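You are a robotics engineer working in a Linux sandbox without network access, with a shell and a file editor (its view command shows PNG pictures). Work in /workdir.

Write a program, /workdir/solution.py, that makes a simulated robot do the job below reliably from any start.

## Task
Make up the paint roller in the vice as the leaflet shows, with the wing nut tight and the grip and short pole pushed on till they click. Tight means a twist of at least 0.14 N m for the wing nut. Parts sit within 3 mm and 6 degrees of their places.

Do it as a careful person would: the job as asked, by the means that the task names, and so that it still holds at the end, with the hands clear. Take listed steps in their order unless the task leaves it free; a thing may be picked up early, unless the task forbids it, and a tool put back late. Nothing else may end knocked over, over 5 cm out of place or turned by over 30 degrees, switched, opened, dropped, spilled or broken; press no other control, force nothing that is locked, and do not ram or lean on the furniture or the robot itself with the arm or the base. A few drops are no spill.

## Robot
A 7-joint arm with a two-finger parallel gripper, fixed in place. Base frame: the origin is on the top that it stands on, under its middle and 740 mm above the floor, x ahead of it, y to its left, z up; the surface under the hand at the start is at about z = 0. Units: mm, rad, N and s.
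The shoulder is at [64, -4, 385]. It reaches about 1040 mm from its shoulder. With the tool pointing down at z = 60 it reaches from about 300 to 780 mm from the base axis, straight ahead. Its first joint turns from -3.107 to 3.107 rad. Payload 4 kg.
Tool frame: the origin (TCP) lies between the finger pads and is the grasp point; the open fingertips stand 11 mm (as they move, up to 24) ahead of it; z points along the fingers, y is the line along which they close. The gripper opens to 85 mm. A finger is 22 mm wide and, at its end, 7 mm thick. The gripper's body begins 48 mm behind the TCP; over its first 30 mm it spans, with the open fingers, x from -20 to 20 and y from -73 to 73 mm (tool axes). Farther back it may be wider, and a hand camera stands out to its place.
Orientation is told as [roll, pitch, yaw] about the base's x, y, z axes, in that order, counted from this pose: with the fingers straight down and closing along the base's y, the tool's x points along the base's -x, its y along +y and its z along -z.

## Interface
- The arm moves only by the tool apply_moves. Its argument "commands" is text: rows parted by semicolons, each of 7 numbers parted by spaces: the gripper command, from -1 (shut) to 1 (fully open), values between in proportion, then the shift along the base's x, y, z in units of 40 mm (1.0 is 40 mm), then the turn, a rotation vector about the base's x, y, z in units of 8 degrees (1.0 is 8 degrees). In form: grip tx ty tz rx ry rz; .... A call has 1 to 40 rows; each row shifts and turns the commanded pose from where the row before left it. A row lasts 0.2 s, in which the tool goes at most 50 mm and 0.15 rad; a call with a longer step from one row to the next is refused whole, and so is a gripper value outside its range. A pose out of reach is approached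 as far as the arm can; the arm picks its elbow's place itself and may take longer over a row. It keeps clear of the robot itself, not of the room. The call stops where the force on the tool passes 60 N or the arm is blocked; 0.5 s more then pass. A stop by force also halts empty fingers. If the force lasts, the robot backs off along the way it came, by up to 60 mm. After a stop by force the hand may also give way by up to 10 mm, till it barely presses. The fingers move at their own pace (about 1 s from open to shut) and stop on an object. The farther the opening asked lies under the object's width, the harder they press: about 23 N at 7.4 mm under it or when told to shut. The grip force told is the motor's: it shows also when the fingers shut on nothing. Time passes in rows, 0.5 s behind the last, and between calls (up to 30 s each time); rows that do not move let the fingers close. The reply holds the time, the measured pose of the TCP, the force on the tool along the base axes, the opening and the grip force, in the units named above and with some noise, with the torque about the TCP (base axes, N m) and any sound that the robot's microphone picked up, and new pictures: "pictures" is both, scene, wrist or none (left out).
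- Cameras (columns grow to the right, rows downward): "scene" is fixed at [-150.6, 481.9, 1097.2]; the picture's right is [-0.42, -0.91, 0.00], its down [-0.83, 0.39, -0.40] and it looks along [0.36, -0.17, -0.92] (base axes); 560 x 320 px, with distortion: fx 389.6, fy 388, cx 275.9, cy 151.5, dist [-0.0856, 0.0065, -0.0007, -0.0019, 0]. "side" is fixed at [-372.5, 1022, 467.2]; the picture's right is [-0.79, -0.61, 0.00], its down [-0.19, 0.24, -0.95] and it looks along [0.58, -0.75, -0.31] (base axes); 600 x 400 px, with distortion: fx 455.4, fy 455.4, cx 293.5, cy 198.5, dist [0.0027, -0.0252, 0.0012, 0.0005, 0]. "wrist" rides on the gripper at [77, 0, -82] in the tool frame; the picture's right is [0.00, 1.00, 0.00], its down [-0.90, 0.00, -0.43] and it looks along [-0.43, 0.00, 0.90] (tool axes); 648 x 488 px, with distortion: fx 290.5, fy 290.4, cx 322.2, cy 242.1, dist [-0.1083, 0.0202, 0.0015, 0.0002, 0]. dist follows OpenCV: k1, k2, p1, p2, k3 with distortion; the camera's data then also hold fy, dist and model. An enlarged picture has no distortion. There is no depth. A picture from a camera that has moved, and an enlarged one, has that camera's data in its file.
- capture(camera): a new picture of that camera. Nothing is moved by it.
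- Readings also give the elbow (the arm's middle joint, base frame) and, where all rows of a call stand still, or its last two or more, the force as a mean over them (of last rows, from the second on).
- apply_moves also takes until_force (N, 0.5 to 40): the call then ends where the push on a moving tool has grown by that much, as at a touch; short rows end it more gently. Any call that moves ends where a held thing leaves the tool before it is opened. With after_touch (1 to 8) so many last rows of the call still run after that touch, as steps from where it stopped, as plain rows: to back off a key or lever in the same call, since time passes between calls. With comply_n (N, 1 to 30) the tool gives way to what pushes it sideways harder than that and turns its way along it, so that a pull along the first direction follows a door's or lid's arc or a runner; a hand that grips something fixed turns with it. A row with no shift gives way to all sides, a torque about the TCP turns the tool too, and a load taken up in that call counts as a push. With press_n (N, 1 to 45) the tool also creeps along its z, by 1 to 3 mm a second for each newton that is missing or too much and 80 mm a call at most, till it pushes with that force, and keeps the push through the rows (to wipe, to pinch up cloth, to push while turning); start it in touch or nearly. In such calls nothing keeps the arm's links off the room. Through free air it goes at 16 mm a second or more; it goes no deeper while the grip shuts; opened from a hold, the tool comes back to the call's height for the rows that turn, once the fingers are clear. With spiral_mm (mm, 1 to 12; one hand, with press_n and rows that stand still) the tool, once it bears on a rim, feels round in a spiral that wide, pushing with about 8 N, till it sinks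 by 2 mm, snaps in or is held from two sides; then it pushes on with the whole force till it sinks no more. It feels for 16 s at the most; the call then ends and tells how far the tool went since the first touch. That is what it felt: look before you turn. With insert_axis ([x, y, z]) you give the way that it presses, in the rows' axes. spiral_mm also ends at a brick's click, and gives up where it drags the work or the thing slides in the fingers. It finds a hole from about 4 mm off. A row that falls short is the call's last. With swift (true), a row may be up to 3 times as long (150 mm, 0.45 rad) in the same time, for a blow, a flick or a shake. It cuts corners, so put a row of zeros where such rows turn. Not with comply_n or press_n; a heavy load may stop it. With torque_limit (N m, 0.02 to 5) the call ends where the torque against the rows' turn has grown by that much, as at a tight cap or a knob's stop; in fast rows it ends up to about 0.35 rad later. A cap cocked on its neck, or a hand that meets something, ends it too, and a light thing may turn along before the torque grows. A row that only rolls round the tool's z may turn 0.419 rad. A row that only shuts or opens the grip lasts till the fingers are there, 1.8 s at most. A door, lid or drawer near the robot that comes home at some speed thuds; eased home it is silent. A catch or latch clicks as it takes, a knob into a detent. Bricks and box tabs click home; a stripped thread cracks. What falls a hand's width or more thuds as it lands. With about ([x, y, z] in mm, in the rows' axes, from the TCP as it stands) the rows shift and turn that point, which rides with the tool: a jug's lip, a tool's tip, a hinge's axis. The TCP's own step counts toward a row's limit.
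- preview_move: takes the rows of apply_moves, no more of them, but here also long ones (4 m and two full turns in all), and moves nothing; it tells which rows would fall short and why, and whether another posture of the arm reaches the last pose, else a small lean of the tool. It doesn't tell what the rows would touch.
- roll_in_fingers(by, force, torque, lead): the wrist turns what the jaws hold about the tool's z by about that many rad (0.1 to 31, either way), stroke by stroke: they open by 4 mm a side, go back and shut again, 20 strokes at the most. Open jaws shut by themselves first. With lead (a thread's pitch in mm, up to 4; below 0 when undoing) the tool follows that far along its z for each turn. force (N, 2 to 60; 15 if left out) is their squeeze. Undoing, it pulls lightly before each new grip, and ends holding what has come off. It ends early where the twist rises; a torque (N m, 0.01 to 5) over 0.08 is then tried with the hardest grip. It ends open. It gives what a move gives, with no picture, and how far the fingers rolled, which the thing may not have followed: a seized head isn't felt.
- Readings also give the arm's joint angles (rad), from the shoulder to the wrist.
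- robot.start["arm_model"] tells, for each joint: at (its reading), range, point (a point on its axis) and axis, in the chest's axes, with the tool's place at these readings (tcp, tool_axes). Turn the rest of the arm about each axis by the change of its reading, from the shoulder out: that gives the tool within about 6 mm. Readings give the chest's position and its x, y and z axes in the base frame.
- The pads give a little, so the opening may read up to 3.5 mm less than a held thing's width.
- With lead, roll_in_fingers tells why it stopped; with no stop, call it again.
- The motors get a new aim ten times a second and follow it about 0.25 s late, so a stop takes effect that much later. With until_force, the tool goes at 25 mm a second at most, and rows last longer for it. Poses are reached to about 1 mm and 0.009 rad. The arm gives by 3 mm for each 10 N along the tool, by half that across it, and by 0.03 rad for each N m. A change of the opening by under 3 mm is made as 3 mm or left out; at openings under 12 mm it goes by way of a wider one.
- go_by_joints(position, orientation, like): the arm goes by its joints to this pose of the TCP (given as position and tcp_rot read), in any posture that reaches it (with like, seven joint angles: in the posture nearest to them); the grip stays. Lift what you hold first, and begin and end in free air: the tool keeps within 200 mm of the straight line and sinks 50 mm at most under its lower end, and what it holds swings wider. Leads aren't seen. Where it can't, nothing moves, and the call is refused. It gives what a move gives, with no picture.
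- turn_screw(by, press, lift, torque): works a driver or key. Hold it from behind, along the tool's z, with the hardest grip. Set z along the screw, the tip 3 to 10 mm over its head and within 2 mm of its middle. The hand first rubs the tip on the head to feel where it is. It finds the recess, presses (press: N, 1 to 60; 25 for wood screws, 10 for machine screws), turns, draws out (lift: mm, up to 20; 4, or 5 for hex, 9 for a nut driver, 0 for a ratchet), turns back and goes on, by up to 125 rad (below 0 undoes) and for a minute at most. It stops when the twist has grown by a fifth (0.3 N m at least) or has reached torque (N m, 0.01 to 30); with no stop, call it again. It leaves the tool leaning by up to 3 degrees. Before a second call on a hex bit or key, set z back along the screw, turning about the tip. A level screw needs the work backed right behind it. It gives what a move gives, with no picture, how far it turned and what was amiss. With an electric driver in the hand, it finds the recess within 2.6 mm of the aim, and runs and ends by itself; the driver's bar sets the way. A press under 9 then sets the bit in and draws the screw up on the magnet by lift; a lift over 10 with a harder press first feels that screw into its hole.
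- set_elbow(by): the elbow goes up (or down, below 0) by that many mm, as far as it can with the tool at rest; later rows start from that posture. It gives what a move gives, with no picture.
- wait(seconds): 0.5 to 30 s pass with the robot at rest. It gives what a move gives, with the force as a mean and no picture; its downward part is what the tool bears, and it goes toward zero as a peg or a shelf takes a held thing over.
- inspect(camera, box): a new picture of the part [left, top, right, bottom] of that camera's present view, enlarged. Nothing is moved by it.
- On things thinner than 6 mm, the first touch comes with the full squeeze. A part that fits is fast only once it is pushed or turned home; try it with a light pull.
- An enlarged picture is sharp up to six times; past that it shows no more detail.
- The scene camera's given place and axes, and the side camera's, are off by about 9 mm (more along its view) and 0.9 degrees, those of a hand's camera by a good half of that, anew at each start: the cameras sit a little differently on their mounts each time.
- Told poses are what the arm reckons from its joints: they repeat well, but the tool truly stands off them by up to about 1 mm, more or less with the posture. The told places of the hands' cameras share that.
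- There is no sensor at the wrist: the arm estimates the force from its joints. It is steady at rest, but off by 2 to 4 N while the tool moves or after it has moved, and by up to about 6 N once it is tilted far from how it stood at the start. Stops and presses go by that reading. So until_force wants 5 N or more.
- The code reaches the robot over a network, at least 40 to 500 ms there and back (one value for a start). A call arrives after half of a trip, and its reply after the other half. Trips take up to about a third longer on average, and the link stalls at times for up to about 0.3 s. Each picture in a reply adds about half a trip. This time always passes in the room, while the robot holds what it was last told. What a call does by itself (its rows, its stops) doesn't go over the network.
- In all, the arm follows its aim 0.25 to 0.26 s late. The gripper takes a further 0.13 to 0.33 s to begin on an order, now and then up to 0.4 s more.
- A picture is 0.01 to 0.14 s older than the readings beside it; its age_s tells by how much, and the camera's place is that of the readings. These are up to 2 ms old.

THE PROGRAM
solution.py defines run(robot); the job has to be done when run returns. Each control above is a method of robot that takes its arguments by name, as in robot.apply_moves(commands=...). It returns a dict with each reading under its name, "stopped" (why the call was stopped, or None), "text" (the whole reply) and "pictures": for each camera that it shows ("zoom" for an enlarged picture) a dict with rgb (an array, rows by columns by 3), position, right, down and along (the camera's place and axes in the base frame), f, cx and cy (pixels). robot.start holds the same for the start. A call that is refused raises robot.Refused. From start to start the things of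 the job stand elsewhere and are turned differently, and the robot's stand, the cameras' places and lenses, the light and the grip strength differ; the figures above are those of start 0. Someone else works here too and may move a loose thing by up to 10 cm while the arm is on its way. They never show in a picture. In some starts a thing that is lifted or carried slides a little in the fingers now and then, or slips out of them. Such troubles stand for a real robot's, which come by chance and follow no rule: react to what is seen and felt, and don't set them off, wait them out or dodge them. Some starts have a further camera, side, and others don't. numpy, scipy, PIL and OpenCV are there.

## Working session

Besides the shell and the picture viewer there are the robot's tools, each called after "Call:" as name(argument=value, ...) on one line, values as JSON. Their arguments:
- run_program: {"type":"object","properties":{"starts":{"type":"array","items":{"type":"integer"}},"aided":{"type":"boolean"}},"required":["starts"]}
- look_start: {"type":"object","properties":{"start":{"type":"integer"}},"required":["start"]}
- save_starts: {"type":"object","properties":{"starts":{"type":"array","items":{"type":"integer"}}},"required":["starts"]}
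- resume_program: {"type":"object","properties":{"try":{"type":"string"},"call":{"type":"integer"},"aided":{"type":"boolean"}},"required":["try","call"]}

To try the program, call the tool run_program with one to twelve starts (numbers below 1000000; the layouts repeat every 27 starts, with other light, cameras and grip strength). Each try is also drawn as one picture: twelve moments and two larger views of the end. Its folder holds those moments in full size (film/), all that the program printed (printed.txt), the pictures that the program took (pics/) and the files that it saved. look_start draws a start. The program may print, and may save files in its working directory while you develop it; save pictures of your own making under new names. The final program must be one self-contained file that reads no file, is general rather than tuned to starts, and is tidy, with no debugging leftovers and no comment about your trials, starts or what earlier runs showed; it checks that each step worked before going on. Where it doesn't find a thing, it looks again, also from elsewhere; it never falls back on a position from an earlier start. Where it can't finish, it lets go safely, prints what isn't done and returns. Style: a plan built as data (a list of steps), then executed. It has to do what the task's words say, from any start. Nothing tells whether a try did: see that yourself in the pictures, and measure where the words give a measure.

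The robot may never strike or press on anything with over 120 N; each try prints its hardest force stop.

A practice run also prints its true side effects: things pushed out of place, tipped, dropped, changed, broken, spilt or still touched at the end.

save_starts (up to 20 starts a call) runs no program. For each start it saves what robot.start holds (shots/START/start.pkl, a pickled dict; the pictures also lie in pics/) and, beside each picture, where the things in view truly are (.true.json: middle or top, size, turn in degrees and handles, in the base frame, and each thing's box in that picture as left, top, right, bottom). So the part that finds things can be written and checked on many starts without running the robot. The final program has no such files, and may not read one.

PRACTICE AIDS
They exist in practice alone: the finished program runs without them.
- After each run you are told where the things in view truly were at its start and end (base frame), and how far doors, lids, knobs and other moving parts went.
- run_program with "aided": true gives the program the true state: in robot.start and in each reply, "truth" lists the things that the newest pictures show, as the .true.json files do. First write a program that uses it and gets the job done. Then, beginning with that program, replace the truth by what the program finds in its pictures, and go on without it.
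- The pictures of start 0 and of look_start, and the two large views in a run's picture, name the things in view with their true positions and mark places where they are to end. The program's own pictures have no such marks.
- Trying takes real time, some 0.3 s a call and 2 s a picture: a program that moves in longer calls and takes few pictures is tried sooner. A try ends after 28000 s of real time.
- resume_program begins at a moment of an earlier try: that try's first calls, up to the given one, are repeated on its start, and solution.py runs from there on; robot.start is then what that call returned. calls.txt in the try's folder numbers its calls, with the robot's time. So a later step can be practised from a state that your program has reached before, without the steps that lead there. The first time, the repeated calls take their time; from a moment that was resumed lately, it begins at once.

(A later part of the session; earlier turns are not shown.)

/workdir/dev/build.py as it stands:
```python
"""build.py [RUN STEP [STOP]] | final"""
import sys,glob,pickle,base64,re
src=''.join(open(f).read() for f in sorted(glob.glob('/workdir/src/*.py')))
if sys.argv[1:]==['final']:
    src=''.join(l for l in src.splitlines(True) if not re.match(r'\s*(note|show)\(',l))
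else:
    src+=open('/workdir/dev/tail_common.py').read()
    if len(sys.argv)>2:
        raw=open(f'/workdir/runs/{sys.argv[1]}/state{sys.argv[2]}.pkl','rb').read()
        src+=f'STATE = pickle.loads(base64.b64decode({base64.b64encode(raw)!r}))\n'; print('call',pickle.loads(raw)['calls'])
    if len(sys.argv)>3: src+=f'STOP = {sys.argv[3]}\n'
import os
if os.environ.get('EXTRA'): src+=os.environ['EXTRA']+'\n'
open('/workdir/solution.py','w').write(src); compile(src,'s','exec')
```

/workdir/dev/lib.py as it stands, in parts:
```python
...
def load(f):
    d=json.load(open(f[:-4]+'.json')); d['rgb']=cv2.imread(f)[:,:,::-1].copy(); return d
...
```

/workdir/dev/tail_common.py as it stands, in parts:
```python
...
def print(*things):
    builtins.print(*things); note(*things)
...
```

```bash
cd /workdir; for d in $(ls -dt runs/* | head -3); do echo $d; grep -v "to drop\|====" $d/log.txt | cut -c1-190; done
```

```text
runs/048_start1061
[0s c0] hop refused [ 1.7   0.19 -0.13  1.57  0.03  1.38  1.31] [ 1.45  0.19 -0.13  1.57  0.03  1.38  1.31] [-31.2 375.  429.9] [ 65.54 385.24 430.04]
[0s c0] hop refused [ 1.7   0.19 -0.13  1.57  0.03  1.38  1.31] [ 1.57  0.19 -0.13  1.57  0.03  1.38  1.31] [-31.2 375.  429.9] [ 17.46 382.9  430.04]
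[0s c0] hop refused [ 1.7   0.19 -0.13  1.57  0.03  1.38  1.31] [ 1.63  0.19 -0.13  1.57  0.03  1.38  1.31] [-31.2 375.  429.9] [ -6.38 379.49 430.04]
[1s c0] hop refused [ 1.7   0.19 -0.13  1.57  0.03  1.38  1.31] [ 1.66  0.19 -0.13  1.57  0.03  1.38  1.31] [-31.2 375.  429.9] [-18.21 377.22 430.04]
[1s c1] 
[1s c1] Trouble, trying to find the vice: the robot refused a move: it found no way there; nothing moved.
[9s c8] vice [307.05 455.36  15.  ] [308.14 496.84  -1.59] 0.37
[9s c8] The roller is made up.
[9s c8] end t 18.1
runs/048_start17
[0s c0] hop refused [ 1.74  0.18 -0.05  1.58  0.01  1.38  1.35] [ 1.49  0.18 -0.05  1.58  0.01  1.38  1.35] [-21.4 375.5 428.3] [ 74.46 384.32 428.81]
[0s c0] hop refused [ 1.74  0.18 -0.05  1.58  0.01  1.38  1.35] [ 1.61  0.18 -0.05  1.58  0.01  1.38  1.35] [-21.4 375.5 428.3] [ 26.44 383.11 428.81]
[1s c0] hop refused [ 1.74  0.18 -0.05  1.58  0.01  1.38  1.35] [ 1.68  0.18 -0.05  1.58  0.01  1.38  1.35] [-21.4 375.5 428.3] [  2.58 380.26 428.81]
[1s c0] hop refused [ 1.74  0.18 -0.05  1.58  0.01  1.38  1.35] [ 1.71  0.18 -0.05  1.58  0.01  1.38  1.35] [-21.4 375.5 428.3] [ -9.27 378.28 428.81]
[1s c1] 
[1s c1] Trouble, trying to find the vice: the robot refused a move: it found no way there; nothing moved.
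[9s c8] vice [306.57 462.52  15.  ] [309.31 503.62  -4.78] 0.38
[9s c8] The roller is made up.
[9s c8] end t 19.0
runs/048_start1043
[8s c7] vice [303.85 451.94  15.  ] [307.02 493.1   -0.84] 0.38
[8s c7] The roller is made up.
[8s c7] end t 17.7
```

Call:
save_starts(starts=[2006,2015,2033,2042,2060,2069,2087,2096,2114,2123,2141,2150,2168,2177,2195,2204,2222,2231,2249,2258])

```text
shots/2006: start.pkl, pics/000_scene.true.json, pics/000_wrist.true.json, pics/000_side.true.json
shots/2015: start.pkl, pics/000_scene.true.json, pics/000_wrist.true.json, pics/000_side.true.json
shots/2033: start.pkl, pics/000_scene.true.json, pics/000_wrist.true.json, pics/000_side.true.json
shots/2042: start.pkl, pics/000_scene.true.json, pics/000_wrist.true.json, pics/000_side.true.json
shots/2060: start.pkl, pics/000_scene.true.json, pics/000_wrist.true.json, pics/000_side.true.json
shots/2069: start.pkl, pics/000_scene.true.json, pics/000_wrist.true.json, pics/000_side.true.json
shots/2087: start.pkl, pics/000_scene.true.json, pics/000_wrist.true.json, pics/000_side.true.json
shots/2096: start.pkl, pics/000_scene.true.json, pics/000_wrist.true.json, pics/000_side.true.json
shots/2114: start.pkl, pics/000_scene.true.json, pics/000_wrist.true.json, pics/000_side.true.json
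shots/2123: start.pkl, pics/000_scene.true.json, pics/000_wrist.true.json, pics/000_side.true.json
shots/2141: start.pkl, pics/000_scene.true.json, pics/000_wrist.true.json, pics/000_side.true.json
shots/2150: start.pkl, pics/000_scene.true.json, pics/000_wrist.true.json, pics/000_side.true.json
shots/2168: start.pkl, pics/000_scene.true.json, pics/000_wrist.true.json, pics/000_side.true.json
shots/2177: start.pkl, pics/000_scene.true.json, pics/000_wrist.true.json, pics/000_side.true.json
shots/2195: start.pkl, pics/000_scene.true.json, pics/000_wrist.true.json, pics/000_side.true.json
shots/2204: start.pkl, pics/000_scene.true.json, pics/000_wrist.true.json, pics/000_side.true.json
shots/2222: start.pkl, pics/000_scene.true.json, pics/000_wrist.true.json, pics/000_side.true.json
shots/2231: start.pkl, pics/000_scene.true.json, pics/000_wrist.true.json, pics/000_side.true.json
shots/2249: start.pkl, pics/000_scene.true.json, pics/000_wrist.true.json, pics/000_side.true.json
shots/2258: start.pkl, pics/000_scene.true.json, pics/000_wrist.true.json, pics/000_side.true.json
```

Call:
save_starts(starts=[2014,2023,2041,2050,2068,2077,2095,2104,2000,2027,2054,2081,2021,2048,2075,2102,2022,2049,2076,2103])

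```text
shots/2014: start.pkl, pics/000_scene.true.json, pics/000_wrist.true.json, pics/000_side.true.json
shots/2023: start.pkl, pics/000_scene.true.json, pics/000_wrist.true.json, pics/000_side.true.json
shots/2041: start.pkl, pics/000_scene.true.json, pics/000_wrist.true.json, pics/000_side.true.json
shots/2050: start.pkl, pics/000_scene.true.json, pics/000_wrist.true.json, pics/000_side.true.json
shots/2068: start.pkl, pics/000_scene.true.json, pics/000_wrist.true.json, pics/000_side.true.json
shots/2077: start.pkl, pics/000_scene.true.json, pics/000_wrist.true.json, pics/000_side.true.json
shots/2095: start.pkl, pics/000_scene.true.json, pics/000_wrist.true.json, pics/000_side.true.json
shots/2104: start.pkl, pics/000_scene.true.json, pics/000_wrist.true.json, pics/000_side.true.json
shots/2000: start.pkl, pics/000_scene.true.json, pics/000_wrist.true.json, pics/000_side.true.json
shots/2027: start.pkl, pics/000_scene.true.json, pics/000_wrist.true.json, pics/000_side.true.json
shots/2054: start.pkl, pics/000_scene.true.json, pics/000_wrist.true.json, pics/000_side.true.json
shots/2081: start.pkl, pics/000_scene.true.json, pics/000_wrist.true.json, pics/000_side.true.json
shots/2021: start.pkl, pics/000_scene.true.json, pics/000_wrist.true.json, pics/000_side.true.json
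shots/2048: start.pkl, pics/000_scene.true.json, pics/000_wrist.true.json, pics/000_side.true.json
shots/2075: start.pkl, pics/000_scene.true.json, pics/000_wrist.true.json, pics/000_side.true.json
shots/2102: start.pkl, pics/000_scene.true.json, pics/000_wrist.true.json, pics/000_side.true.json
shots/2022: start.pkl, pics/000_scene.true.json, pics/000_wrist.true.json, pics/000_side.true.json
shots/2049: start.pkl, pics/000_scene.true.json, pics/000_wrist.true.json, pics/000_side.true.json
shots/2076: start.pkl, pics/000_scene.true.json, pics/000_wrist.true.json, pics/000_side.true.json
shots/2103: start.pkl, pics/000_scene.true.json, pics/000_wrist.true.json, pics/000_side.true.json
```

```bash
cd /workdir; python3 - <<'E'
import pickle,glob,numpy as np
for n in sorted(int(p.split('/')[1]) for p in glob.glob('shots/2???/start.pkl')):
    s=pickle.load(open(f'shots/{n}/start.pkl','rb')); q=s['joint angles']
    if q[0]>1.35 or q[1]<0: print(n, n%27, s['position'], q, s.get('elbow'), list(s['pictures']))
E
```

```text
2000 2 [91.5, 450.6, 391.0] [1.447, 0.361, -0.073, 1.463, 0.026, 1.319, 1.62] [84.0, 146.0, 778.9] ['scene', 'wrist', 'side']
2022 24 [36.7, 374.6, 468.9] [1.358, 0.162, -0.33, 1.489, 0.052, 1.499, 1.456] [80.1, 63.2, 800.0] ['scene', 'wrist', 'side']
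2041 16 [-8.9, 376.3, 417.8] [1.709, 0.185, -0.045, 1.614, 0.007, 1.344, 1.384] [55.1, 76.9, 797.9] ['scene', 'wrist', 'side']
2048 23 [33.3, 374.6, 459.8] [1.442, 0.161, -0.237, 1.515, 0.038, 1.47, 1.463] [74.0, 64.1, 800.0] ['scene', 'wrist', 'side']
2087 8 [-10.0, 375.8, 472.8] [1.824, 0.162, 0.087, 1.466, -0.014, 1.515, 1.407] [48.0, 68.1, 800.0] ['scene', 'wrist', 'side']
2095 16 [-61.0, 371.3, 448.6] [1.403, 0.239, -0.62, 1.494, 0.14, 1.45, 1.115] [82.0, 93.9, 795.2] ['scene', 'wrist', 'side']
2096 17 [-9.8, 375.8, 448.4] [1.723, 0.169, -0.035, 1.534, 0.005, 1.438, 1.386] [55.0, 71.1, 800.0] ['scene', 'wrist', 'side']
2141 8 [-29.7, 375.1, 431.6] [1.691, 0.188, -0.134, 1.569, 0.026, 1.388, 1.312] [56.1, 77.9, 797.9] ['scene', 'wrist', 'side']
2150 17 [114.9, 358.2, 466.2] [1.393, 0.119, -0.024, 1.539, 0.003, 1.485, 1.724] [74.0, 48.0, 803.1] ['scene', 'wrist', 'side']
2204 17 [97.5, 363.2, 445.4] [1.447, 0.131, -0.021, 1.592, 0.003, 1.421, 1.674] [72.1, 53.2, 802.0] ['scene', 'wrist', 'side']
2249 8 [-51.4, 372.6, 421.0] [1.557, 0.22, -0.379, 1.58, 0.082, 1.361, 1.197] [67.0, 88.9, 796.2] ['scene', 'wrist', 'side']
```

Call:
run_program(starts=[2041,2087,2095,2096,2141,2249,2048,2000])

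```text
start 2041: the program ran to its end; ended at 6 s after 5 calls; force stops 0; side effects: none; picture: runs/051_start2041/film.png
truly, at the start (base frame, mm): spacer bush middle [212.0, 621.0, 5.0], turned 64.0 degrees; roller hub middle [86.0, 518.0, 14.0], turned -146.0 degrees; fleece sleeve middle [161.0, 688.0, 75.0], turned -94.0 degrees; roller hub middle [256.0, 701.0, 14.0], turned 68.0 degrees; wing nut middle [359.0, 464.0, 7.0], turned -2.0 degrees; roller grip middle [151.0, 308.0, 30.0], turned -177.0 degrees; short click pole middle [356.0, 155.0, 30.0], turned -180.0 degrees
truly, at the end (base frame, mm): spacer bush middle [212.0, 621.0, 5.0], turned 64.0 degrees; roller hub middle [86.0, 518.0, 14.0], turned -146.0 degrees; fleece sleeve middle [161.0, 688.0, 75.0], turned -94.0 degrees; roller hub middle [256.0, 701.0, 14.0], turned 68.0 degrees; wing nut middle [359.0, 464.0, 7.0], turned -2.0 degrees; roller grip middle [151.0, 308.0, 30.0], turned -177.0 degrees; short click pole middle [356.0, 155.0, 30.0], turned -180.0 degrees; leaflet middle [511.0, 384.0, 133.0], turned -88.0 degrees
The roller is made up.

start 2087: the program ran to its end; ended at 15 s after 6 calls; force stops 0; side effects: none; picture: runs/051_start2087/film.png
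truly, at the start (base frame, mm): spacer bush middle [464.0, 668.0, 5.0], turned 72.0 degrees; roller hub middle [235.0, 570.0, 14.0], turned -63.0 degrees; fleece sleeve middle [408.0, 401.0, 75.0], turned -168.0 degrees; roller hub middle [312.0, 646.0, 14.0], turned 116.0 degrees; wing nut middle [65.0, 478.0, 7.0], turned -162.0 degrees; roller grip middle [201.0, 308.0, 30.0], turned -177.0 degrees; short click pole middle [406.0, 155.0, 30.0], turned -180.0 degrees
truly, at the end (base frame, mm): spacer bush middle [464.0, 668.0, 5.0], turned 72.0 degrees; roller hub middle [235.0, 570.0, 14.0], turned -63.0 degrees; fleece sleeve middle [408.0, 401.0, 75.0], turned -168.0 degrees; roller hub middle [312.0, 646.0, 14.0], turned 116.0 degrees; wing nut middle [65.0, 478.0, 7.0], turned -162.0 degrees; roller grip middle [201.0, 308.0, 30.0], turned -177.0 degrees; short click pole middle [406.0, 155.0, 30.0], turned -180.0 degrees; leaflet middle [559.0, 330.0, 133.0], turned -90.0 degrees
The roller is made up.

start 2095: the program ran to its end; ended at 6 s after 4 calls; force stops 0; side effects: none; picture: runs/051_start2095/film.png
truly, at the start (base frame, mm): spacer bush middle [212.0, 621.0, 5.0], turned 64.0 degrees; roller hub middle [86.0, 518.0, 14.0], turned -146.0 degrees; fleece sleeve middle [161.0, 688.0, 75.0], turned -94.0 degrees; roller hub middle [256.0, 701.0, 14.0], turned 68.0 degrees; wing nut middle [359.0, 464.0, 7.0], turned -2.0 degrees; roller grip middle [151.0, 308.0, 30.0], turned -177.0 degrees; short click pole middle [356.0, 155.0, 30.0], turned -180.0 degrees
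truly, at the end (base frame, mm): spacer bush middle [212.0, 621.0, 5.0], turned 64.0 degrees; roller hub middle [86.0, 518.0, 14.0], turned -146.0 degrees; fleece sleeve middle [161.0, 688.0, 75.0], turned -94.0 degrees; roller hub middle [256.0, 701.0, 14.0], turned 68.0 degrees; wing nut middle [359.0, 464.0, 7.0], turned -2.0 degrees; roller grip middle [151.0, 308.0, 30.0], turned -177.0 degrees; short click pole middle [356.0, 155.0, 30.0], turned -180.0 degrees; leaflet middle [511.0, 384.0, 133.0], turned -88.0 degrees
The roller is made up.

start 2096: the program ran to its end; ended at 18 s after 7 calls; force stops 0; side effects: none; picture: runs/051_start2096/film.png
truly, at the start (base frame, mm): spacer bush middle [112.0, 641.0, 5.0], turned -170.0 degrees; roller hub middle [185.0, 417.0, 14.0], turned 75.0 degrees; fleece sleeve middle [161.0, 560.0, 75.0], turned -62.0 degrees; roller hub middle [436.0, 700.0, 14.0], turned 127.0 degrees; wing nut middle [384.0, 380.0, 7.0], turned -30.0 degrees; roller grip middle [201.0, 308.0, 30.0], turned -177.0 degrees; short click pole middle [406.0, 155.0, 30.0], turned -180.0 degrees
truly, at the end (base frame, mm): spacer bush middle [112.0, 641.0, 5.0], turned -170.0 degrees; roller hub middle [185.0, 417.0, 14.0], turned 75.0 degrees; fleece sleeve middle [161.0, 560.0, 75.0], turned -62.0 degrees; roller hub middle [436.0, 700.0, 14.0], turned 127.0 degrees; wing nut middle [384.0, 380.0, 7.0], turned -30.0 degrees; roller grip middle [201.0, 308.0, 30.0], turned -177.0 degrees; short click pole middle [406.0, 155.0, 30.0], turned -180.0 degrees; leaflet middle [540.0, 434.0, 133.0], turned -90.0 degrees
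The roller is made up.

start 2141: the program ran to its end; ended at 19 s after 12 calls; force stops 0; side effects: none; picture: runs/051_start2141/film.png
truly, at the start (base frame, mm): spacer bush middle [464.0, 668.0, 5.0], turned 72.0 degrees; roller hub middle [235.0, 570.0, 14.0], turned -63.0 degrees; fleece sleeve middle [408.0, 401.0, 75.0], turned -168.0 degrees; roller hub middle [312.0, 646.0, 14.0], turned 116.0 degrees; wing nut middle [65.0, 478.0, 7.0], turned -162.0 degrees; roller grip middle [201.0, 308.0, 30.0], turned -177.0 degrees; short click pole middle [406.0, 155.0, 30.0], turned -180.0 degrees
truly, at the end (base frame, mm): spacer bush middle [464.0, 668.0, 5.0], turned 72.0 degrees; roller hub middle [235.0, 570.0, 14.0], turned -63.0 degrees; fleece sleeve middle [408.0, 401.0, 75.0], turned -168.0 degrees; roller hub middle [312.0, 646.0, 14.0], turned 116.0 degrees; wing nut middle [65.0, 478.0, 7.0], turned -162.0 degrees; roller grip middle [201.0, 308.0, 30.0], turned -177.0 degrees; short click pole middle [406.0, 155.0, 30.0], turned -180.0 degrees; leaflet middle [559.0, 330.0, 133.0], turned -90.0 degrees
Trouble, trying to find the vice: the robot refused a move: it found no way there; nothing moved.
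The roller is made up.

start 2249: the program ran to its end; ended at 15 s after 6 calls; force stops 0; side effects: none; picture: runs/051_start2249/film.png
truly, at the start (base frame, mm): spacer bush middle [464.0, 668.0, 5.0], turned 72.0 degrees; roller hub middle [235.0, 570.0, 14.0], turned -63.0 degrees; fleece sleeve middle [408.0, 401.0, 75.0], turned -168.0 degrees; roller hub middle [312.0, 646.0, 14.0], turned 116.0 degrees; wing nut middle [65.0, 478.0, 7.0], turned -162.0 degrees; roller grip middle [201.0, 308.0, 30.0], turned -177.0 degrees; short click pole middle [406.0, 155.0, 30.0], turned -180.0 degrees
truly, at the end (base frame, mm): spacer bush middle [464.0, 668.0, 5.0], turned 72.0 degrees; roller hub middle [235.0, 570.0, 14.0], turned -63.0 degrees; fleece sleeve middle [408.0, 401.0, 75.0], turned -168.0 degrees; roller hub middle [312.0, 646.0, 14.0], turned 116.0 degrees; wing nut middle [65.0, 478.0, 7.0], turned -162.0 degrees; roller grip middle [201.0, 308.0, 30.0], turned -177.0 degrees; short click pole middle [406.0, 155.0, 30.0], turned -180.0 degrees
The roller is made up.

start 2048: the program ran to its end; ended at 16 s after 6 calls; force stops 0; side effects: none; picture: runs/051_start2048/film.png
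truly, at the start (base frame, mm): spacer bush middle [132.0, 482.0, 5.0], turned 100.0 degrees; roller hub middle [75.0, 653.0, 14.0], turned 0.0 degrees; fleece sleeve middle [480.0, 650.0, 75.0], turned -143.0 degrees; roller hub middle [339.0, 684.0, 14.0], turned 68.0 degrees; wing nut middle [174.0, 545.0, 7.0], turned 31.0 degrees; roller grip middle [151.0, 308.0, 30.0], turned -177.0 degrees; short click pole middle [356.0, 155.0, 30.0], turned -180.0 degrees
truly, at the end (base frame, mm): spacer bush middle [132.0, 482.0, 5.0], turned 100.0 degrees; roller hub middle [75.0, 653.0, 14.0], turned 0.0 degrees; fleece sleeve middle [480.0, 650.0, 75.0], turned -143.0 degrees; roller hub middle [339.0, 684.0, 14.0], turned 68.0 degrees; wing nut middle [174.0, 545.0, 7.0], turned 31.0 degrees; roller grip middle [151.0, 308.0, 30.0], turned -177.0 degrees; short click pole middle [356.0, 155.0, 30.0], turned -180.0 degrees; leaflet middle [507.0, 370.0, 133.0], turned -88.0 degrees
The roller is made up.

start 2000: the program ran to its end; ended at 16 s after 6 calls; force stops 0; side effects: none; picture: runs/051_start2000/film.png
truly, at the start (base frame, mm): spacer bush middle [68.0, 421.0, 5.0], turned 136.0 degrees; roller hub middle [191.0, 515.0, 14.0], turned 88.0 degrees; fleece sleeve middle [413.0, 606.0, 75.0], turned 39.0 degrees; roller hub middle [214.0, 709.0, 14.0], turned 71.0 degrees; wing nut middle [273.0, 630.0, 7.0], turned 129.0 degrees; roller grip middle [201.0, 308.0, 30.0], turned -177.0 degrees; short click pole middle [406.0, 155.0, 30.0], turned -180.0 degrees
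truly, at the end (base frame, mm): spacer bush middle [68.0, 421.0, 5.0], turned 136.0 degrees; roller hub middle [191.0, 515.0, 14.0], turned 88.0 degrees; fleece sleeve middle [413.0, 606.0, 75.0], turned 39.0 degrees; roller hub middle [214.0, 709.0, 14.0], turned 71.0 degrees; wing nut middle [273.0, 630.0, 7.0], turned 129.0 degrees; roller grip middle [201.0, 308.0, 30.0], turned -177.0 degrees; short click pole middle [406.0, 155.0, 30.0], turned -180.0 degrees; leaflet middle [558.0, 337.0, 133.0], turned -87.0 degrees
The roller is made up.
```

```bash
cd /workdir; for d in $(ls -dt runs/* | head -8); do echo $d $(grep -c "hop refused" $d/log.txt); grep -v "to drop\|====\|hop refused\|made up" $d/log.txt | cut -c1-150; done
```

```text
runs/051_start2048 0
[8s c6] vice [258.69 458.51  15.  ] [259.22 499.92   0.1 ] 0.44
[8s c6] end t 15.4
runs/051_start2000 0
[8s c6] vice [311.08 462.53  15.  ] [311.64 503.26   5.6 ] 0.35
[8s c6] end t 15.6
runs/051_start2249 0
[7s c6] vice [308.35 452.73  15.  ] [309.06 492.69   9.82] 0.35
[7s c6] end t 14.4
runs/051_start2095 0
[5s c4] vice [251.65 463.18  15.  ] [254.5  502.45  15.07] 0.41
[5s c4] end t 5.8
runs/051_start2141 4
[1s c1] 
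[1s c1] Trouble, trying to find the vice: the robot refused a move: it found no way there; nothing moved.
[11s c8] vice [310.34 454.    15.  ] [310.33 494.56  14.76] 0.43
[11s c8] end t 18.6
runs/051_start2087 0
[9s c6] vice [309.38 461.79  15.  ] [311.48 502.9   -2.86] 0.47
[9s c6] end t 14.9
runs/051_start2041 0
[6s c5] vice [247.28 460.77  15.  ] [251.48 501.25  -3.01] 0.39
[6s c5] end t 6.2
runs/051_start2096 0
[11s c7] vice [308.   465.94  15.  ] [308.69 506.64   5.29] 0.42
[11s c7] end t 17.0
```

```bash
cd /workdir; rm -rf dev/src_052; cp -r src dev/src_052; python3 dev/build.py final; cp solution.py dev/final_052.py; diff dev/final_040.py solution.py; wc -l solution.py; grep -n "note(\|show(\|open(\|pickle\|truth" solution.py; python3 -m pyflakes solution.py 2>&1 | head
```

```text
786a787
>                 self.draw_in()
791a793,799
>     def draw_in(self):
>         """Free an elbow that is caught at the head of the mast, by a straight move toward the shoulder."""
>         inward = unit((self.kinematics.shoulder - self.aim[:3, 3]) * (1, 1, 0))
>         way = between(self.aim, shifted(self.aim, 60 * inward), 15, 0.1)
>         if self.link_gap(self.joints[None])[0] < 0 and self.hand_gap(way, self.balls()).min() > 15:
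>             self.rows(way)
> 
1929c1937
<     Step("find the vice", lambda job: job.scene.find_vice(), 3),
---
>     Step("find the vice", lambda job: job.scene.find_vice(), 6),
1970 solution.py
python3.13: No module named pyflakes
```

Call:
run_program(starts=[26,41,42,43,44,45,46,47,48,49,50,51])

```text
start 26: the program ran to its end; ended at 1613 s after 660 calls; force stops 0; side effects: none; picture: runs/052_start26/film.png
truly, at the start (base frame, mm): spacer bush middle [234.0, 744.0, 5.0], turned 13.0 degrees; roller hub middle [303.0, 322.0, 14.0], turned 109.0 degrees; fleece sleeve middle [195.0, 629.0, 75.0], turned -81.0 degrees; roller hub middle [378.0, 664.0, 14.0], turned 71.0 degrees; wing nut middle [241.0, 480.0, 7.0], turned -116.0 degrees; roller grip middle [201.0, 308.0, 30.0], turned -177.0 degrees; short click pole middle [406.0, 155.0, 30.0], turned 180.0 degrees; leaflet middle [549.0, 466.0, 133.0], turned -92.0 degrees
truly, at the end (base frame, mm): spacer bush middle [310.0, 501.0, 60.0], turned -126.0 degrees; roller hub middle [310.0, 501.0, 79.0], turned -27.0 degrees; fleece sleeve middle [311.0, 501.0, 148.0], turned 63.0 degrees; roller hub middle [310.0, 501.0, 217.0], turned -153.0 degrees; wing nut middle [310.0, 500.0, 243.0], turned -134.0 degrees; roller grip middle [310.0, 329.0, 148.0], turned 179.0 degrees; short click pole middle [310.0, 122.0, 148.0], turned 180.0 degrees; leaflet middle [549.0, 466.0, 133.0], turned -92.0 degrees
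The roller is made up.

start 41: the program ran to its end; ended at 1413 s after 671 calls; force stops 0; side effects: none; picture: runs/052_start41/film.png
truly, at the start (base frame, mm): spacer bush middle [716.0, 74.0, 5.0], turned 12.0 degrees; roller hub middle [537.0, -28.0, 14.0], turned 167.0 degrees; fleece sleeve middle [339.0, 221.0, 75.0], turned -92.0 degrees; roller hub middle [588.0, 259.0, 14.0], turned 45.0 degrees; wing nut middle [599.0, 144.0, 7.0], turned 84.0 degrees; roller grip middle [289.0, 5.0, 30.0], turned 138.0 degrees; short click pole middle [326.0, -248.0, 30.0], turned 135.0 degrees
truly, at the end (base frame, mm): spacer bush middle [502.0, 63.0, 60.0], turned -54.0 degrees; roller hub middle [502.0, 64.0, 79.0], turned 119.0 degrees; fleece sleeve middle [501.0, 64.0, 148.0], turned 113.0 degrees; roller hub middle [502.0, 64.0, 217.0], turned 50.0 degrees; wing nut middle [502.0, 64.0, 243.0], turned 165.0 degrees; roller grip middle [381.0, -57.0, 148.0], turned -45.0 degrees; short click pole middle [235.0, -203.0, 147.0], turned 134.0 degrees
The roller is made up.

start 42: the program ran to its end; ended at 1436 s after 659 calls; force stops 0; side effects: none; picture: runs/052_start42/film.png
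truly, at the start (base frame, mm): spacer bush middle [282.0, -302.0, 5.0], turned -108.0 degrees; roller hub middle [433.0, -87.0, 14.0], turned 31.0 degrees; fleece sleeve middle [556.0, -167.0, 75.0], turned -39.0 degrees; roller hub middle [504.0, -356.0, 14.0], turned -36.0 degrees; wing nut middle [381.0, -158.0, 7.0], turned 90.0 degrees; roller grip middle [208.0, -151.0, 30.0], turned 93.0 degrees; short click pole middle [55.0, -356.0, 30.0], turned 90.0 degrees
truly, at the end (base frame, mm): spacer bush middle [400.0, -261.0, 60.0], turned -68.0 degrees; roller hub middle [400.0, -260.0, 79.0], turned -79.0 degrees; fleece sleeve middle [400.0, -260.0, 148.0], turned 61.0 degrees; roller hub middle [400.0, -260.0, 217.0], turned 44.0 degrees; wing nut middle [400.0, -260.0, 243.0], turned -30.0 degrees; roller grip middle [229.0, -260.0, 148.0], turned -90.0 degrees; short click pole middle [22.0, -260.0, 148.0], turned 89.0 degrees
The roller is made up.

start 43: the program ran to its end; ended at 1744 s after 804 calls; force stops 0; side effects: none; picture: runs/052_start43/film.png
truly, at the start (base frame, mm): spacer bush middle [212.0, 621.0, 5.0], turned 64.0 degrees; roller hub middle [86.0, 518.0, 14.0], turned -146.0 degrees; fleece sleeve middle [161.0, 688.0, 75.0], turned -94.0 degrees; roller hub middle [256.0, 701.0, 14.0], turned 68.0 degrees; wing nut middle [359.0, 464.0, 7.0], turned -2.0 degrees; roller grip middle [151.0, 308.0, 30.0], turned -177.0 degrees; short click pole middle [356.0, 155.0, 30.0], turned -180.0 degrees
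truly, at the end (base frame, mm): spacer bush middle [260.0, 501.0, 60.0], turned 112.0 degrees; roller hub middle [259.0, 500.0, 79.0], turned 56.0 degrees; fleece sleeve middle [259.0, 500.0, 148.0], turned -144.0 degrees; roller hub middle [259.0, 500.0, 217.0], turned -176.0 degrees; wing nut middle [260.0, 500.0, 243.0], turned -150.0 degrees; roller grip middle [260.0, 329.0, 148.0], turned 180.0 degrees; short click pole middle [260.0, 122.0, 148.0], turned 179.0 degrees; leaflet middle [511.0, 384.0, 133.0], turned -88.0 degrees
truly, parts that move: right window turns from 0 (shut) to 40 (open) degrees: 0 at the start, 0 to 0 on the way, 0 at the end
Trouble, trying to put the upper hub in the sleeve: the fingers did not shut on the upper hub.
Trouble, trying to push the grip on till it clicks: a move ended early: stopped in row 6: the held thing left the tool; the commanded pose is now the measured one.
The roller is made up.

start 44: the program ran to its end; ended at 1422 s after 637 calls; force stops 0; side effects: none; picture: runs/052_start44/film.png
truly, at the start (base frame, mm): spacer bush middle [113.0, 641.0, 5.0], turned -170.0 degrees; roller hub middle [185.0, 417.0, 14.0], turned 75.0 degrees; fleece sleeve middle [161.0, 560.0, 75.0], turned -62.0 degrees; roller hub middle [437.0, 700.0, 14.0], turned 127.0 degrees; wing nut middle [384.0, 380.0, 7.0], turned -30.0 degrees; roller grip middle [201.0, 308.0, 30.0], turned -177.0 degrees; short click pole middle [406.0, 155.0, 30.0], turned 180.0 degrees; leaflet middle [540.0, 434.0, 133.0], turned -90.0 degrees
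truly, at the end (base frame, mm): spacer bush middle [310.0, 501.0, 60.0], turned -23.0 degrees; roller hub middle [310.0, 500.0, 79.0], turned 118.0 degrees; fleece sleeve middle [310.0, 500.0, 148.0], turned -82.0 degrees; roller hub middle [310.0, 499.0, 217.0], turned -124.0 degrees; wing nut middle [310.0, 500.0, 243.0], turned -150.0 degrees; roller grip middle [310.0, 329.0, 148.0], turned 179.0 degrees; short click pole middle [310.0, 122.0, 148.0], turned 179.0 degrees; leaflet middle [540.0, 434.0, 133.0], turned -90.0 degrees
The roller is made up.

start 45: the program ran to its end; ended at 1897 s after 776 calls; force stops 0; side effects: none; picture: runs/052_start45/film.png
truly, at the start (base frame, mm): 
truly, at the end (base frame, mm): spacer bush middle [63.0, 432.0, 60.0], turned -106.0 degrees; roller hub middle [64.0, 432.0, 79.0], turned 2.0 degrees; fleece sleeve middle [64.0, 432.0, 148.0], turned 121.0 degrees; roller hub middle [64.0, 432.0, 217.0], turned -152.0 degrees; wing nut middle [64.0, 431.0, 243.0], turned -90.0 degrees; roller grip middle [184.0, 552.0, 148.0], turned -46.0 degrees; short click pole middle [331.0, 699.0, 148.0], turned -46.0 degrees
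Trouble, trying to put the lower hub on the axle: the lower hub is no longer where it was seen.
The roller is made up.

start 46: the program ran to its end; ended at 1863 s after 755 calls; force stops 0; side effects: none; picture: runs/052_start46/film.png
truly, at the start (base frame, mm): spacer bush middle [650.0, 54.0, 5.0], turned 16.0 degrees; roller hub middle [679.0, 134.0, 14.0], turned -125.0 degrees; fleece sleeve middle [577.0, 357.0, 75.0], turned 123.0 degrees; roller hub middle [584.0, 248.0, 14.0], turned 52.0 degrees; wing nut middle [518.0, 177.0, 7.0], turned -101.0 degrees; roller grip middle [359.0, 75.0, 30.0], turned 138.0 degrees; short click pole middle [397.0, -178.0, 30.0], turned 135.0 degrees
truly, at the end (base frame, mm): spacer bush middle [573.0, 134.0, 60.0], turned 9.0 degrees; roller hub middle [573.0, 134.0, 79.0], turned -161.0 degrees; fleece sleeve middle [574.0, 134.0, 148.0], turned -77.0 degrees; roller hub middle [573.0, 134.0, 217.0], turned 14.0 degrees; wing nut middle [573.0, 134.0, 243.0], turned 15.0 degrees; roller grip middle [452.0, 13.0, 148.0], turned 133.0 degrees; short click pole middle [306.0, -133.0, 147.0], turned 133.0 degrees; leaflet middle [652.0, -142.0, 133.0], turned -134.0 degrees
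truly, parts that move: right window turns from 0 (shut) to 40 (open) degrees: 0 at the start, 0 to 0 on the way, 0 at the end
Trouble, trying to put the upper hub in the sleeve: the fingers did not shut on the upper hub.
The roller is made up.

start 47: the program ran to its end; ended at 1721 s after 758 calls; force stops 0; side effects: none; picture: runs/052_start47/film.png
truly, at the start (base frame, mm): spacer bush middle [367.0, 172.0, 5.0], turned -47.0 degrees; roller hub middle [344.0, 106.0, 14.0], turned 104.0 degrees; fleece sleeve middle [238.0, 262.0, 75.0], turned -84.0 degrees; roller hub middle [169.0, 171.0, 14.0], turned 164.0 degrees; wing nut middle [605.0, 79.0, 7.0], turned 50.0 degrees; roller grip middle [542.0, 151.0, 30.0], turned -87.0 degrees; short click pole middle [695.0, 356.0, 30.0], turned -90.0 degrees; leaflet middle [580.0, 511.0, 133.0], turned -1.0 degrees
truly, at the end (base frame, mm): roller hub middle [351.0, 260.0, 79.0], turned -91.0 degrees; fleece sleeve middle [351.0, 260.0, 148.0], turned -30.0 degrees; roller hub middle [351.0, 260.0, 217.0], turned 118.0 degrees; wing nut middle [350.0, 260.0, 243.0], turned 179.0 degrees; roller grip middle [521.0, 260.0, 148.0], turned -92.0 degrees; short click pole middle [728.0, 260.0, 148.0], turned -91.0 degrees
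Trouble, trying to put the upper hub in the sleeve: a move ended early: the held thing left the tool; the commanded pose is now the measured one.
The roller is made up.

start 48: the program ran to its end; ended at 1445 s after 642 calls; force stops 0; side effects: none; picture: runs/052_start48/film.png
truly, at the start (base frame, mm): spacer bush middle [196.0, 382.0, 5.0], turned -146.0 degrees; roller hub middle [211.0, 464.0, 14.0], turned -40.0 degrees; fleece sleeve middle [405.0, 372.0, 75.0], turned 34.0 degrees; roller hub middle [332.0, 660.0, 14.0], turned 87.0 degrees; wing nut middle [36.0, 594.0, 7.0], turned 32.0 degrees; roller grip middle [201.0, 258.0, 30.0], turned -177.0 degrees; short click pole middle [406.0, 105.0, 30.0], turned 180.0 degrees
truly, at the end (base frame, mm): spacer bush middle [310.0, 451.0, 60.0], turned -122.0 degrees; roller hub middle [310.0, 451.0, 79.0], turned -120.0 degrees; fleece sleeve middle [310.0, 451.0, 148.0], turned 164.0 degrees; roller hub middle [310.0, 450.0, 217.0], turned -165.0 degrees; wing nut middle [310.0, 450.0, 243.0], turned -150.0 degrees; roller grip middle [310.0, 279.0, 148.0], turned 179.0 degrees; short click pole middle [310.0, 72.0, 147.0], turned 178.0 degrees
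The roller is made up.

start 49: the program ran to its end; ended at 1538 s after 667 calls; force stops 0; side effects: none; picture: runs/052_start49/film.png
truly, at the start (base frame, mm): 
truly, at the end (base frame, mm): spacer bush middle [310.0, 501.0, 60.0], turned -55.0 degrees; roller hub middle [309.0, 500.0, 79.0], turned -23.0 degrees; fleece sleeve middle [309.0, 500.0, 148.0], turned 89.0 degrees; roller hub middle [309.0, 500.0, 217.0], turned -27.0 degrees; wing nut middle [310.0, 500.0, 243.0], turned 75.0 degrees; roller grip middle [310.0, 329.0, 148.0], turned 179.0 degrees; short click pole middle [310.0, 122.0, 148.0], turned 179.0 degrees
The roller is made up.

start 50: the program ran to its end; ended at 1735 s after 741 calls; force stops 0; side effects: none; picture: runs/052_start50/film.png
truly, at the start (base frame, mm): spacer bush middle [132.0, 481.0, 5.0], turned 100.0 degrees; roller hub middle [75.0, 653.0, 14.0], turned 0.0 degrees; fleece sleeve middle [480.0, 650.0, 75.0], turned -143.0 degrees; roller hub middle [339.0, 684.0, 14.0], turned 68.0 degrees; wing nut middle [175.0, 545.0, 7.0], turned 31.0 degrees; roller grip middle [151.0, 308.0, 30.0], turned -177.0 degrees; short click pole middle [356.0, 155.0, 30.0], turned 180.0 degrees
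truly, at the end (base frame, mm): spacer bush middle [261.0, 500.0, 60.0], turned -26.0 degrees; roller hub middle [261.0, 500.0, 79.0], turned -111.0 degrees; fleece sleeve middle [261.0, 500.0, 148.0], turned 27.0 degrees; roller hub middle [261.0, 500.0, 217.0], turned 160.0 degrees; wing nut middle [260.0, 500.0, 243.0], turned -151.0 degrees; roller grip middle [260.0, 329.0, 148.0], turned 179.0 degrees; short click pole middle [260.0, 122.0, 148.0], turned 179.0 degrees
Trouble, trying to put the spacer on the axle: the fingers did not shut on the spacer.
The roller is made up.

start 51: the program ran to its end; ended at 1490 s after 681 calls; force stops 0; side effects: none; picture: runs/052_start51/film.png
truly, at the start (base frame, mm): spacer bush middle [411.0, 591.0, 5.0], turned -81.0 degrees; roller hub middle [168.0, 516.0, 14.0], turned 62.0 degrees; fleece sleeve middle [231.0, 744.0, 75.0], turned 1.0 degrees; roller hub middle [240.0, 630.0, 14.0], turned 55.0 degrees; wing nut middle [402.0, 423.0, 7.0], turned 68.0 degrees; roller grip middle [201.0, 308.0, 30.0], turned -177.0 degrees; short click pole middle [406.0, 155.0, 30.0], turned 180.0 degrees
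truly, at the end (base frame, mm): spacer bush middle [310.0, 500.0, 60.0], turned 144.0 degrees; roller hub middle [310.0, 500.0, 79.0], turned -93.0 degrees; fleece sleeve middle [310.0, 500.0, 148.0], turned 104.0 degrees; roller hub middle [310.0, 500.0, 217.0], turned -55.0 degrees; wing nut middle [310.0, 500.0, 243.0], turned -165.0 degrees; roller grip middle [310.0, 329.0, 148.0], turned 179.0 degrees; short click pole middle [310.0, 122.0, 148.0], turned 179.0 degrees; leaflet middle [557.0, 353.0, 133.0], turned -93.0 degrees
truly, parts that move: right window turns from 0 (shut) to 40 (open) degrees: 0 at the start, 0 to 0 on the way, 0 at the end
Trouble, trying to put the upper hub in the sleeve: the upper hub cannot be mounted as it is held.
The roller is made up.
```

View /workdir/runs/052_start47/film.png

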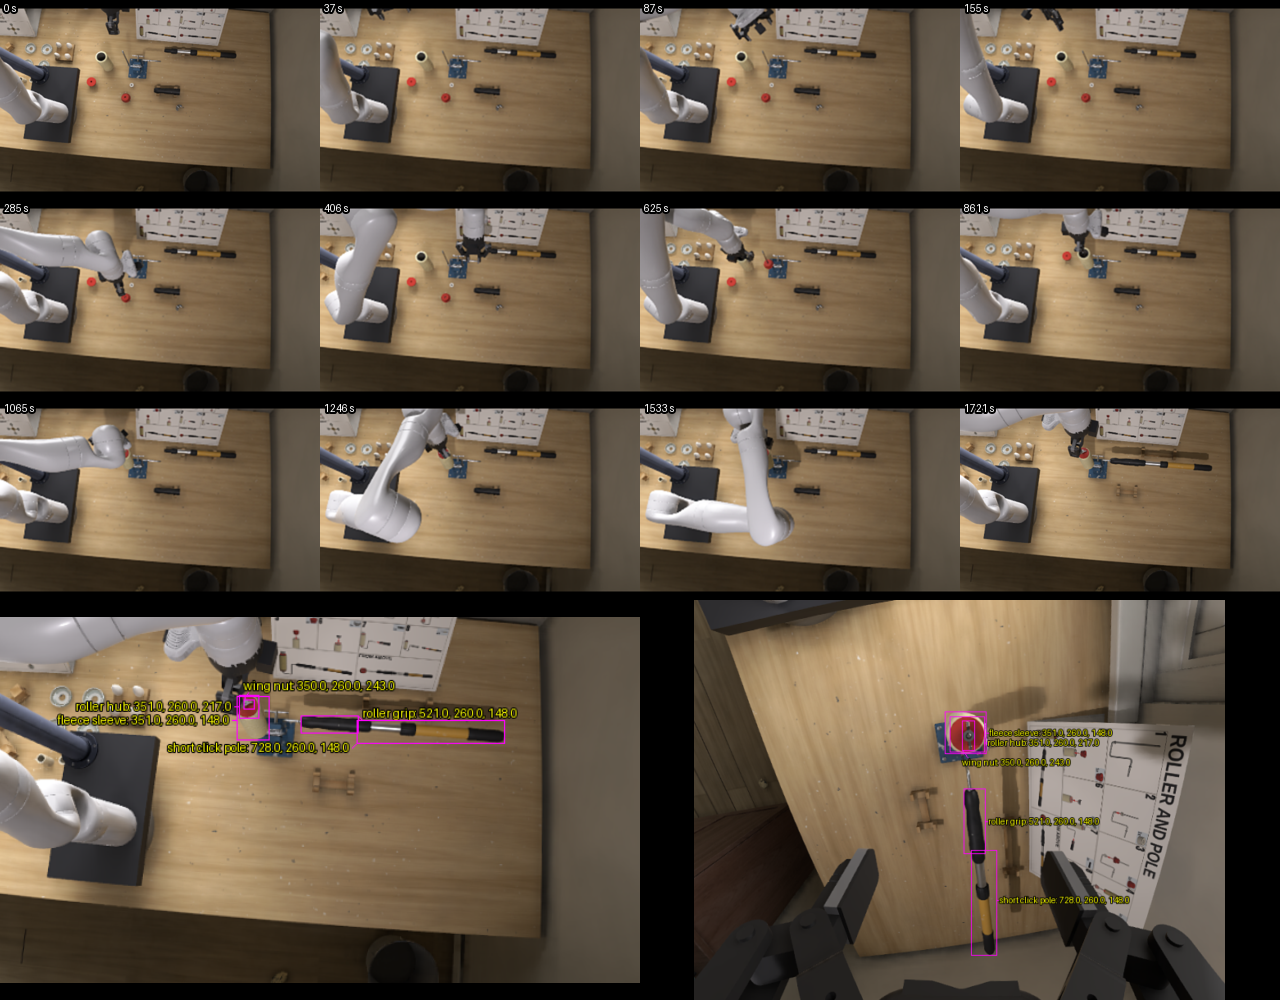

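View /workdir/runs/052_start43/film.png

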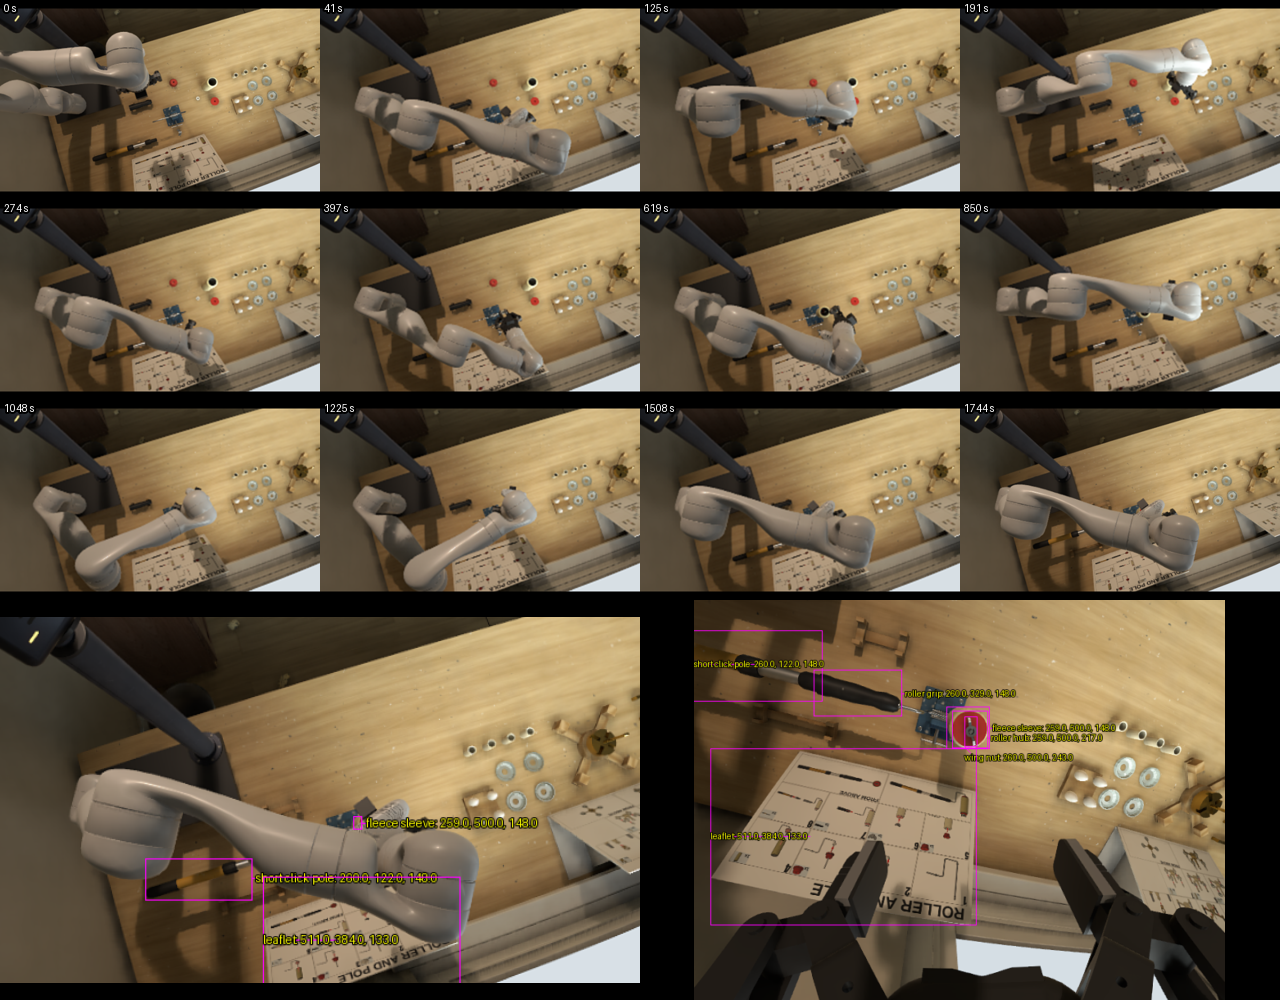

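```bash
cd /workdir; ls runs/052_start47/pics | tail -12; cmp solution.py dev/final_052.py && echo same; grep -n "#" solution.py | grep -v "^[0-9]*:# ---" | cut -c1-170
```

```text
745_zoom.json
745_zoom.png
760_zoom.json
760_zoom.png
776_zoom.json
776_zoom.png
783_zoom.json
783_zoom.png
799_zoom.json
799_zoom.png
813_zoom.json
813_zoom.png
same
252:    step: float = 10.0      # the spacing of points on their edges
254:    trim: float = 0.0       # how much smaller they are taken to be
255:    crisp: float = 1.0      # how well their edges show in pictures
335:# The bench's frame stands on the top under the axle; the shank points along its -y.
372:    rests: tuple            # the frames in which it can lie, the handiest first
374:    seat: np.ndarray        # its frame when in place, in the bench's frame
375:    out: np.ndarray         # the way off its rod, in the bench's frame
376:    run: float              # how far that way it leaves the rod
377:    slide: float = 0.0      # how far it may be left to slide home by itself
379:    winged: bool = False    # it is held along its x only
380:    reverse: np.ndarray = None      # a move that maps it onto itself, end for end
381:    cradles: tuple = ()     # where along it cradles carry it
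382:    mark: Body = None       # the stretch that has those colours, if not all of it
599:MAST_BEARING = 2.1      # the first joint cannot swing past the mast on the robot's stand
1043:PADS_SEEM_OFF = vec(0, -0.72, -0.77)       # along the camera's axes
1132:LIKELY, SURE = 0.36, 0.5       # shares of a part's edges that pictures must show
1398:WIDER, BARELY_WIDER = 12.0, 5.0       # how much the fingers open beyond the width of a part
1609:NIPPED = 0.65       # N m as read: well over the 0.14 asked plus what the reading may be off by
```

```bash
cd /workdir; python3 - <<'E'
import glob,cv2,numpy as np
fs=[f for f in sorted(glob.glob('runs/052_start47/pics/*_zoom.png'))]
print([f.split('/')[-1][:3] for f in fs])
sel=fs[19:31]
ims=[cv2.putText(cv2.resize(cv2.imread(f),(324,244)),f.split('/')[-1][:3],(4,18),0,.6,(0,255,255),2) for f in sel]
cv2.imwrite('pics/s47.png',np.vstack([np.hstack(ims[i:i+4]) for i in (0,4,8)]))
E
```

```text
['009', '074', '081', '086', '091', '096', '101', '107', '112', '117', '121', '126', '131', '136', '141', '146', '150', '154', '158', '162', '171', '191', '211', '218', '236', '256', '265', '281', '296', '303', '324', '352', '357', '361', '365', '370', '374', '379', '384', '392', '409', '420', '428', '445', '457', '739', '745', '760', '776', '783', '799', '813']
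```

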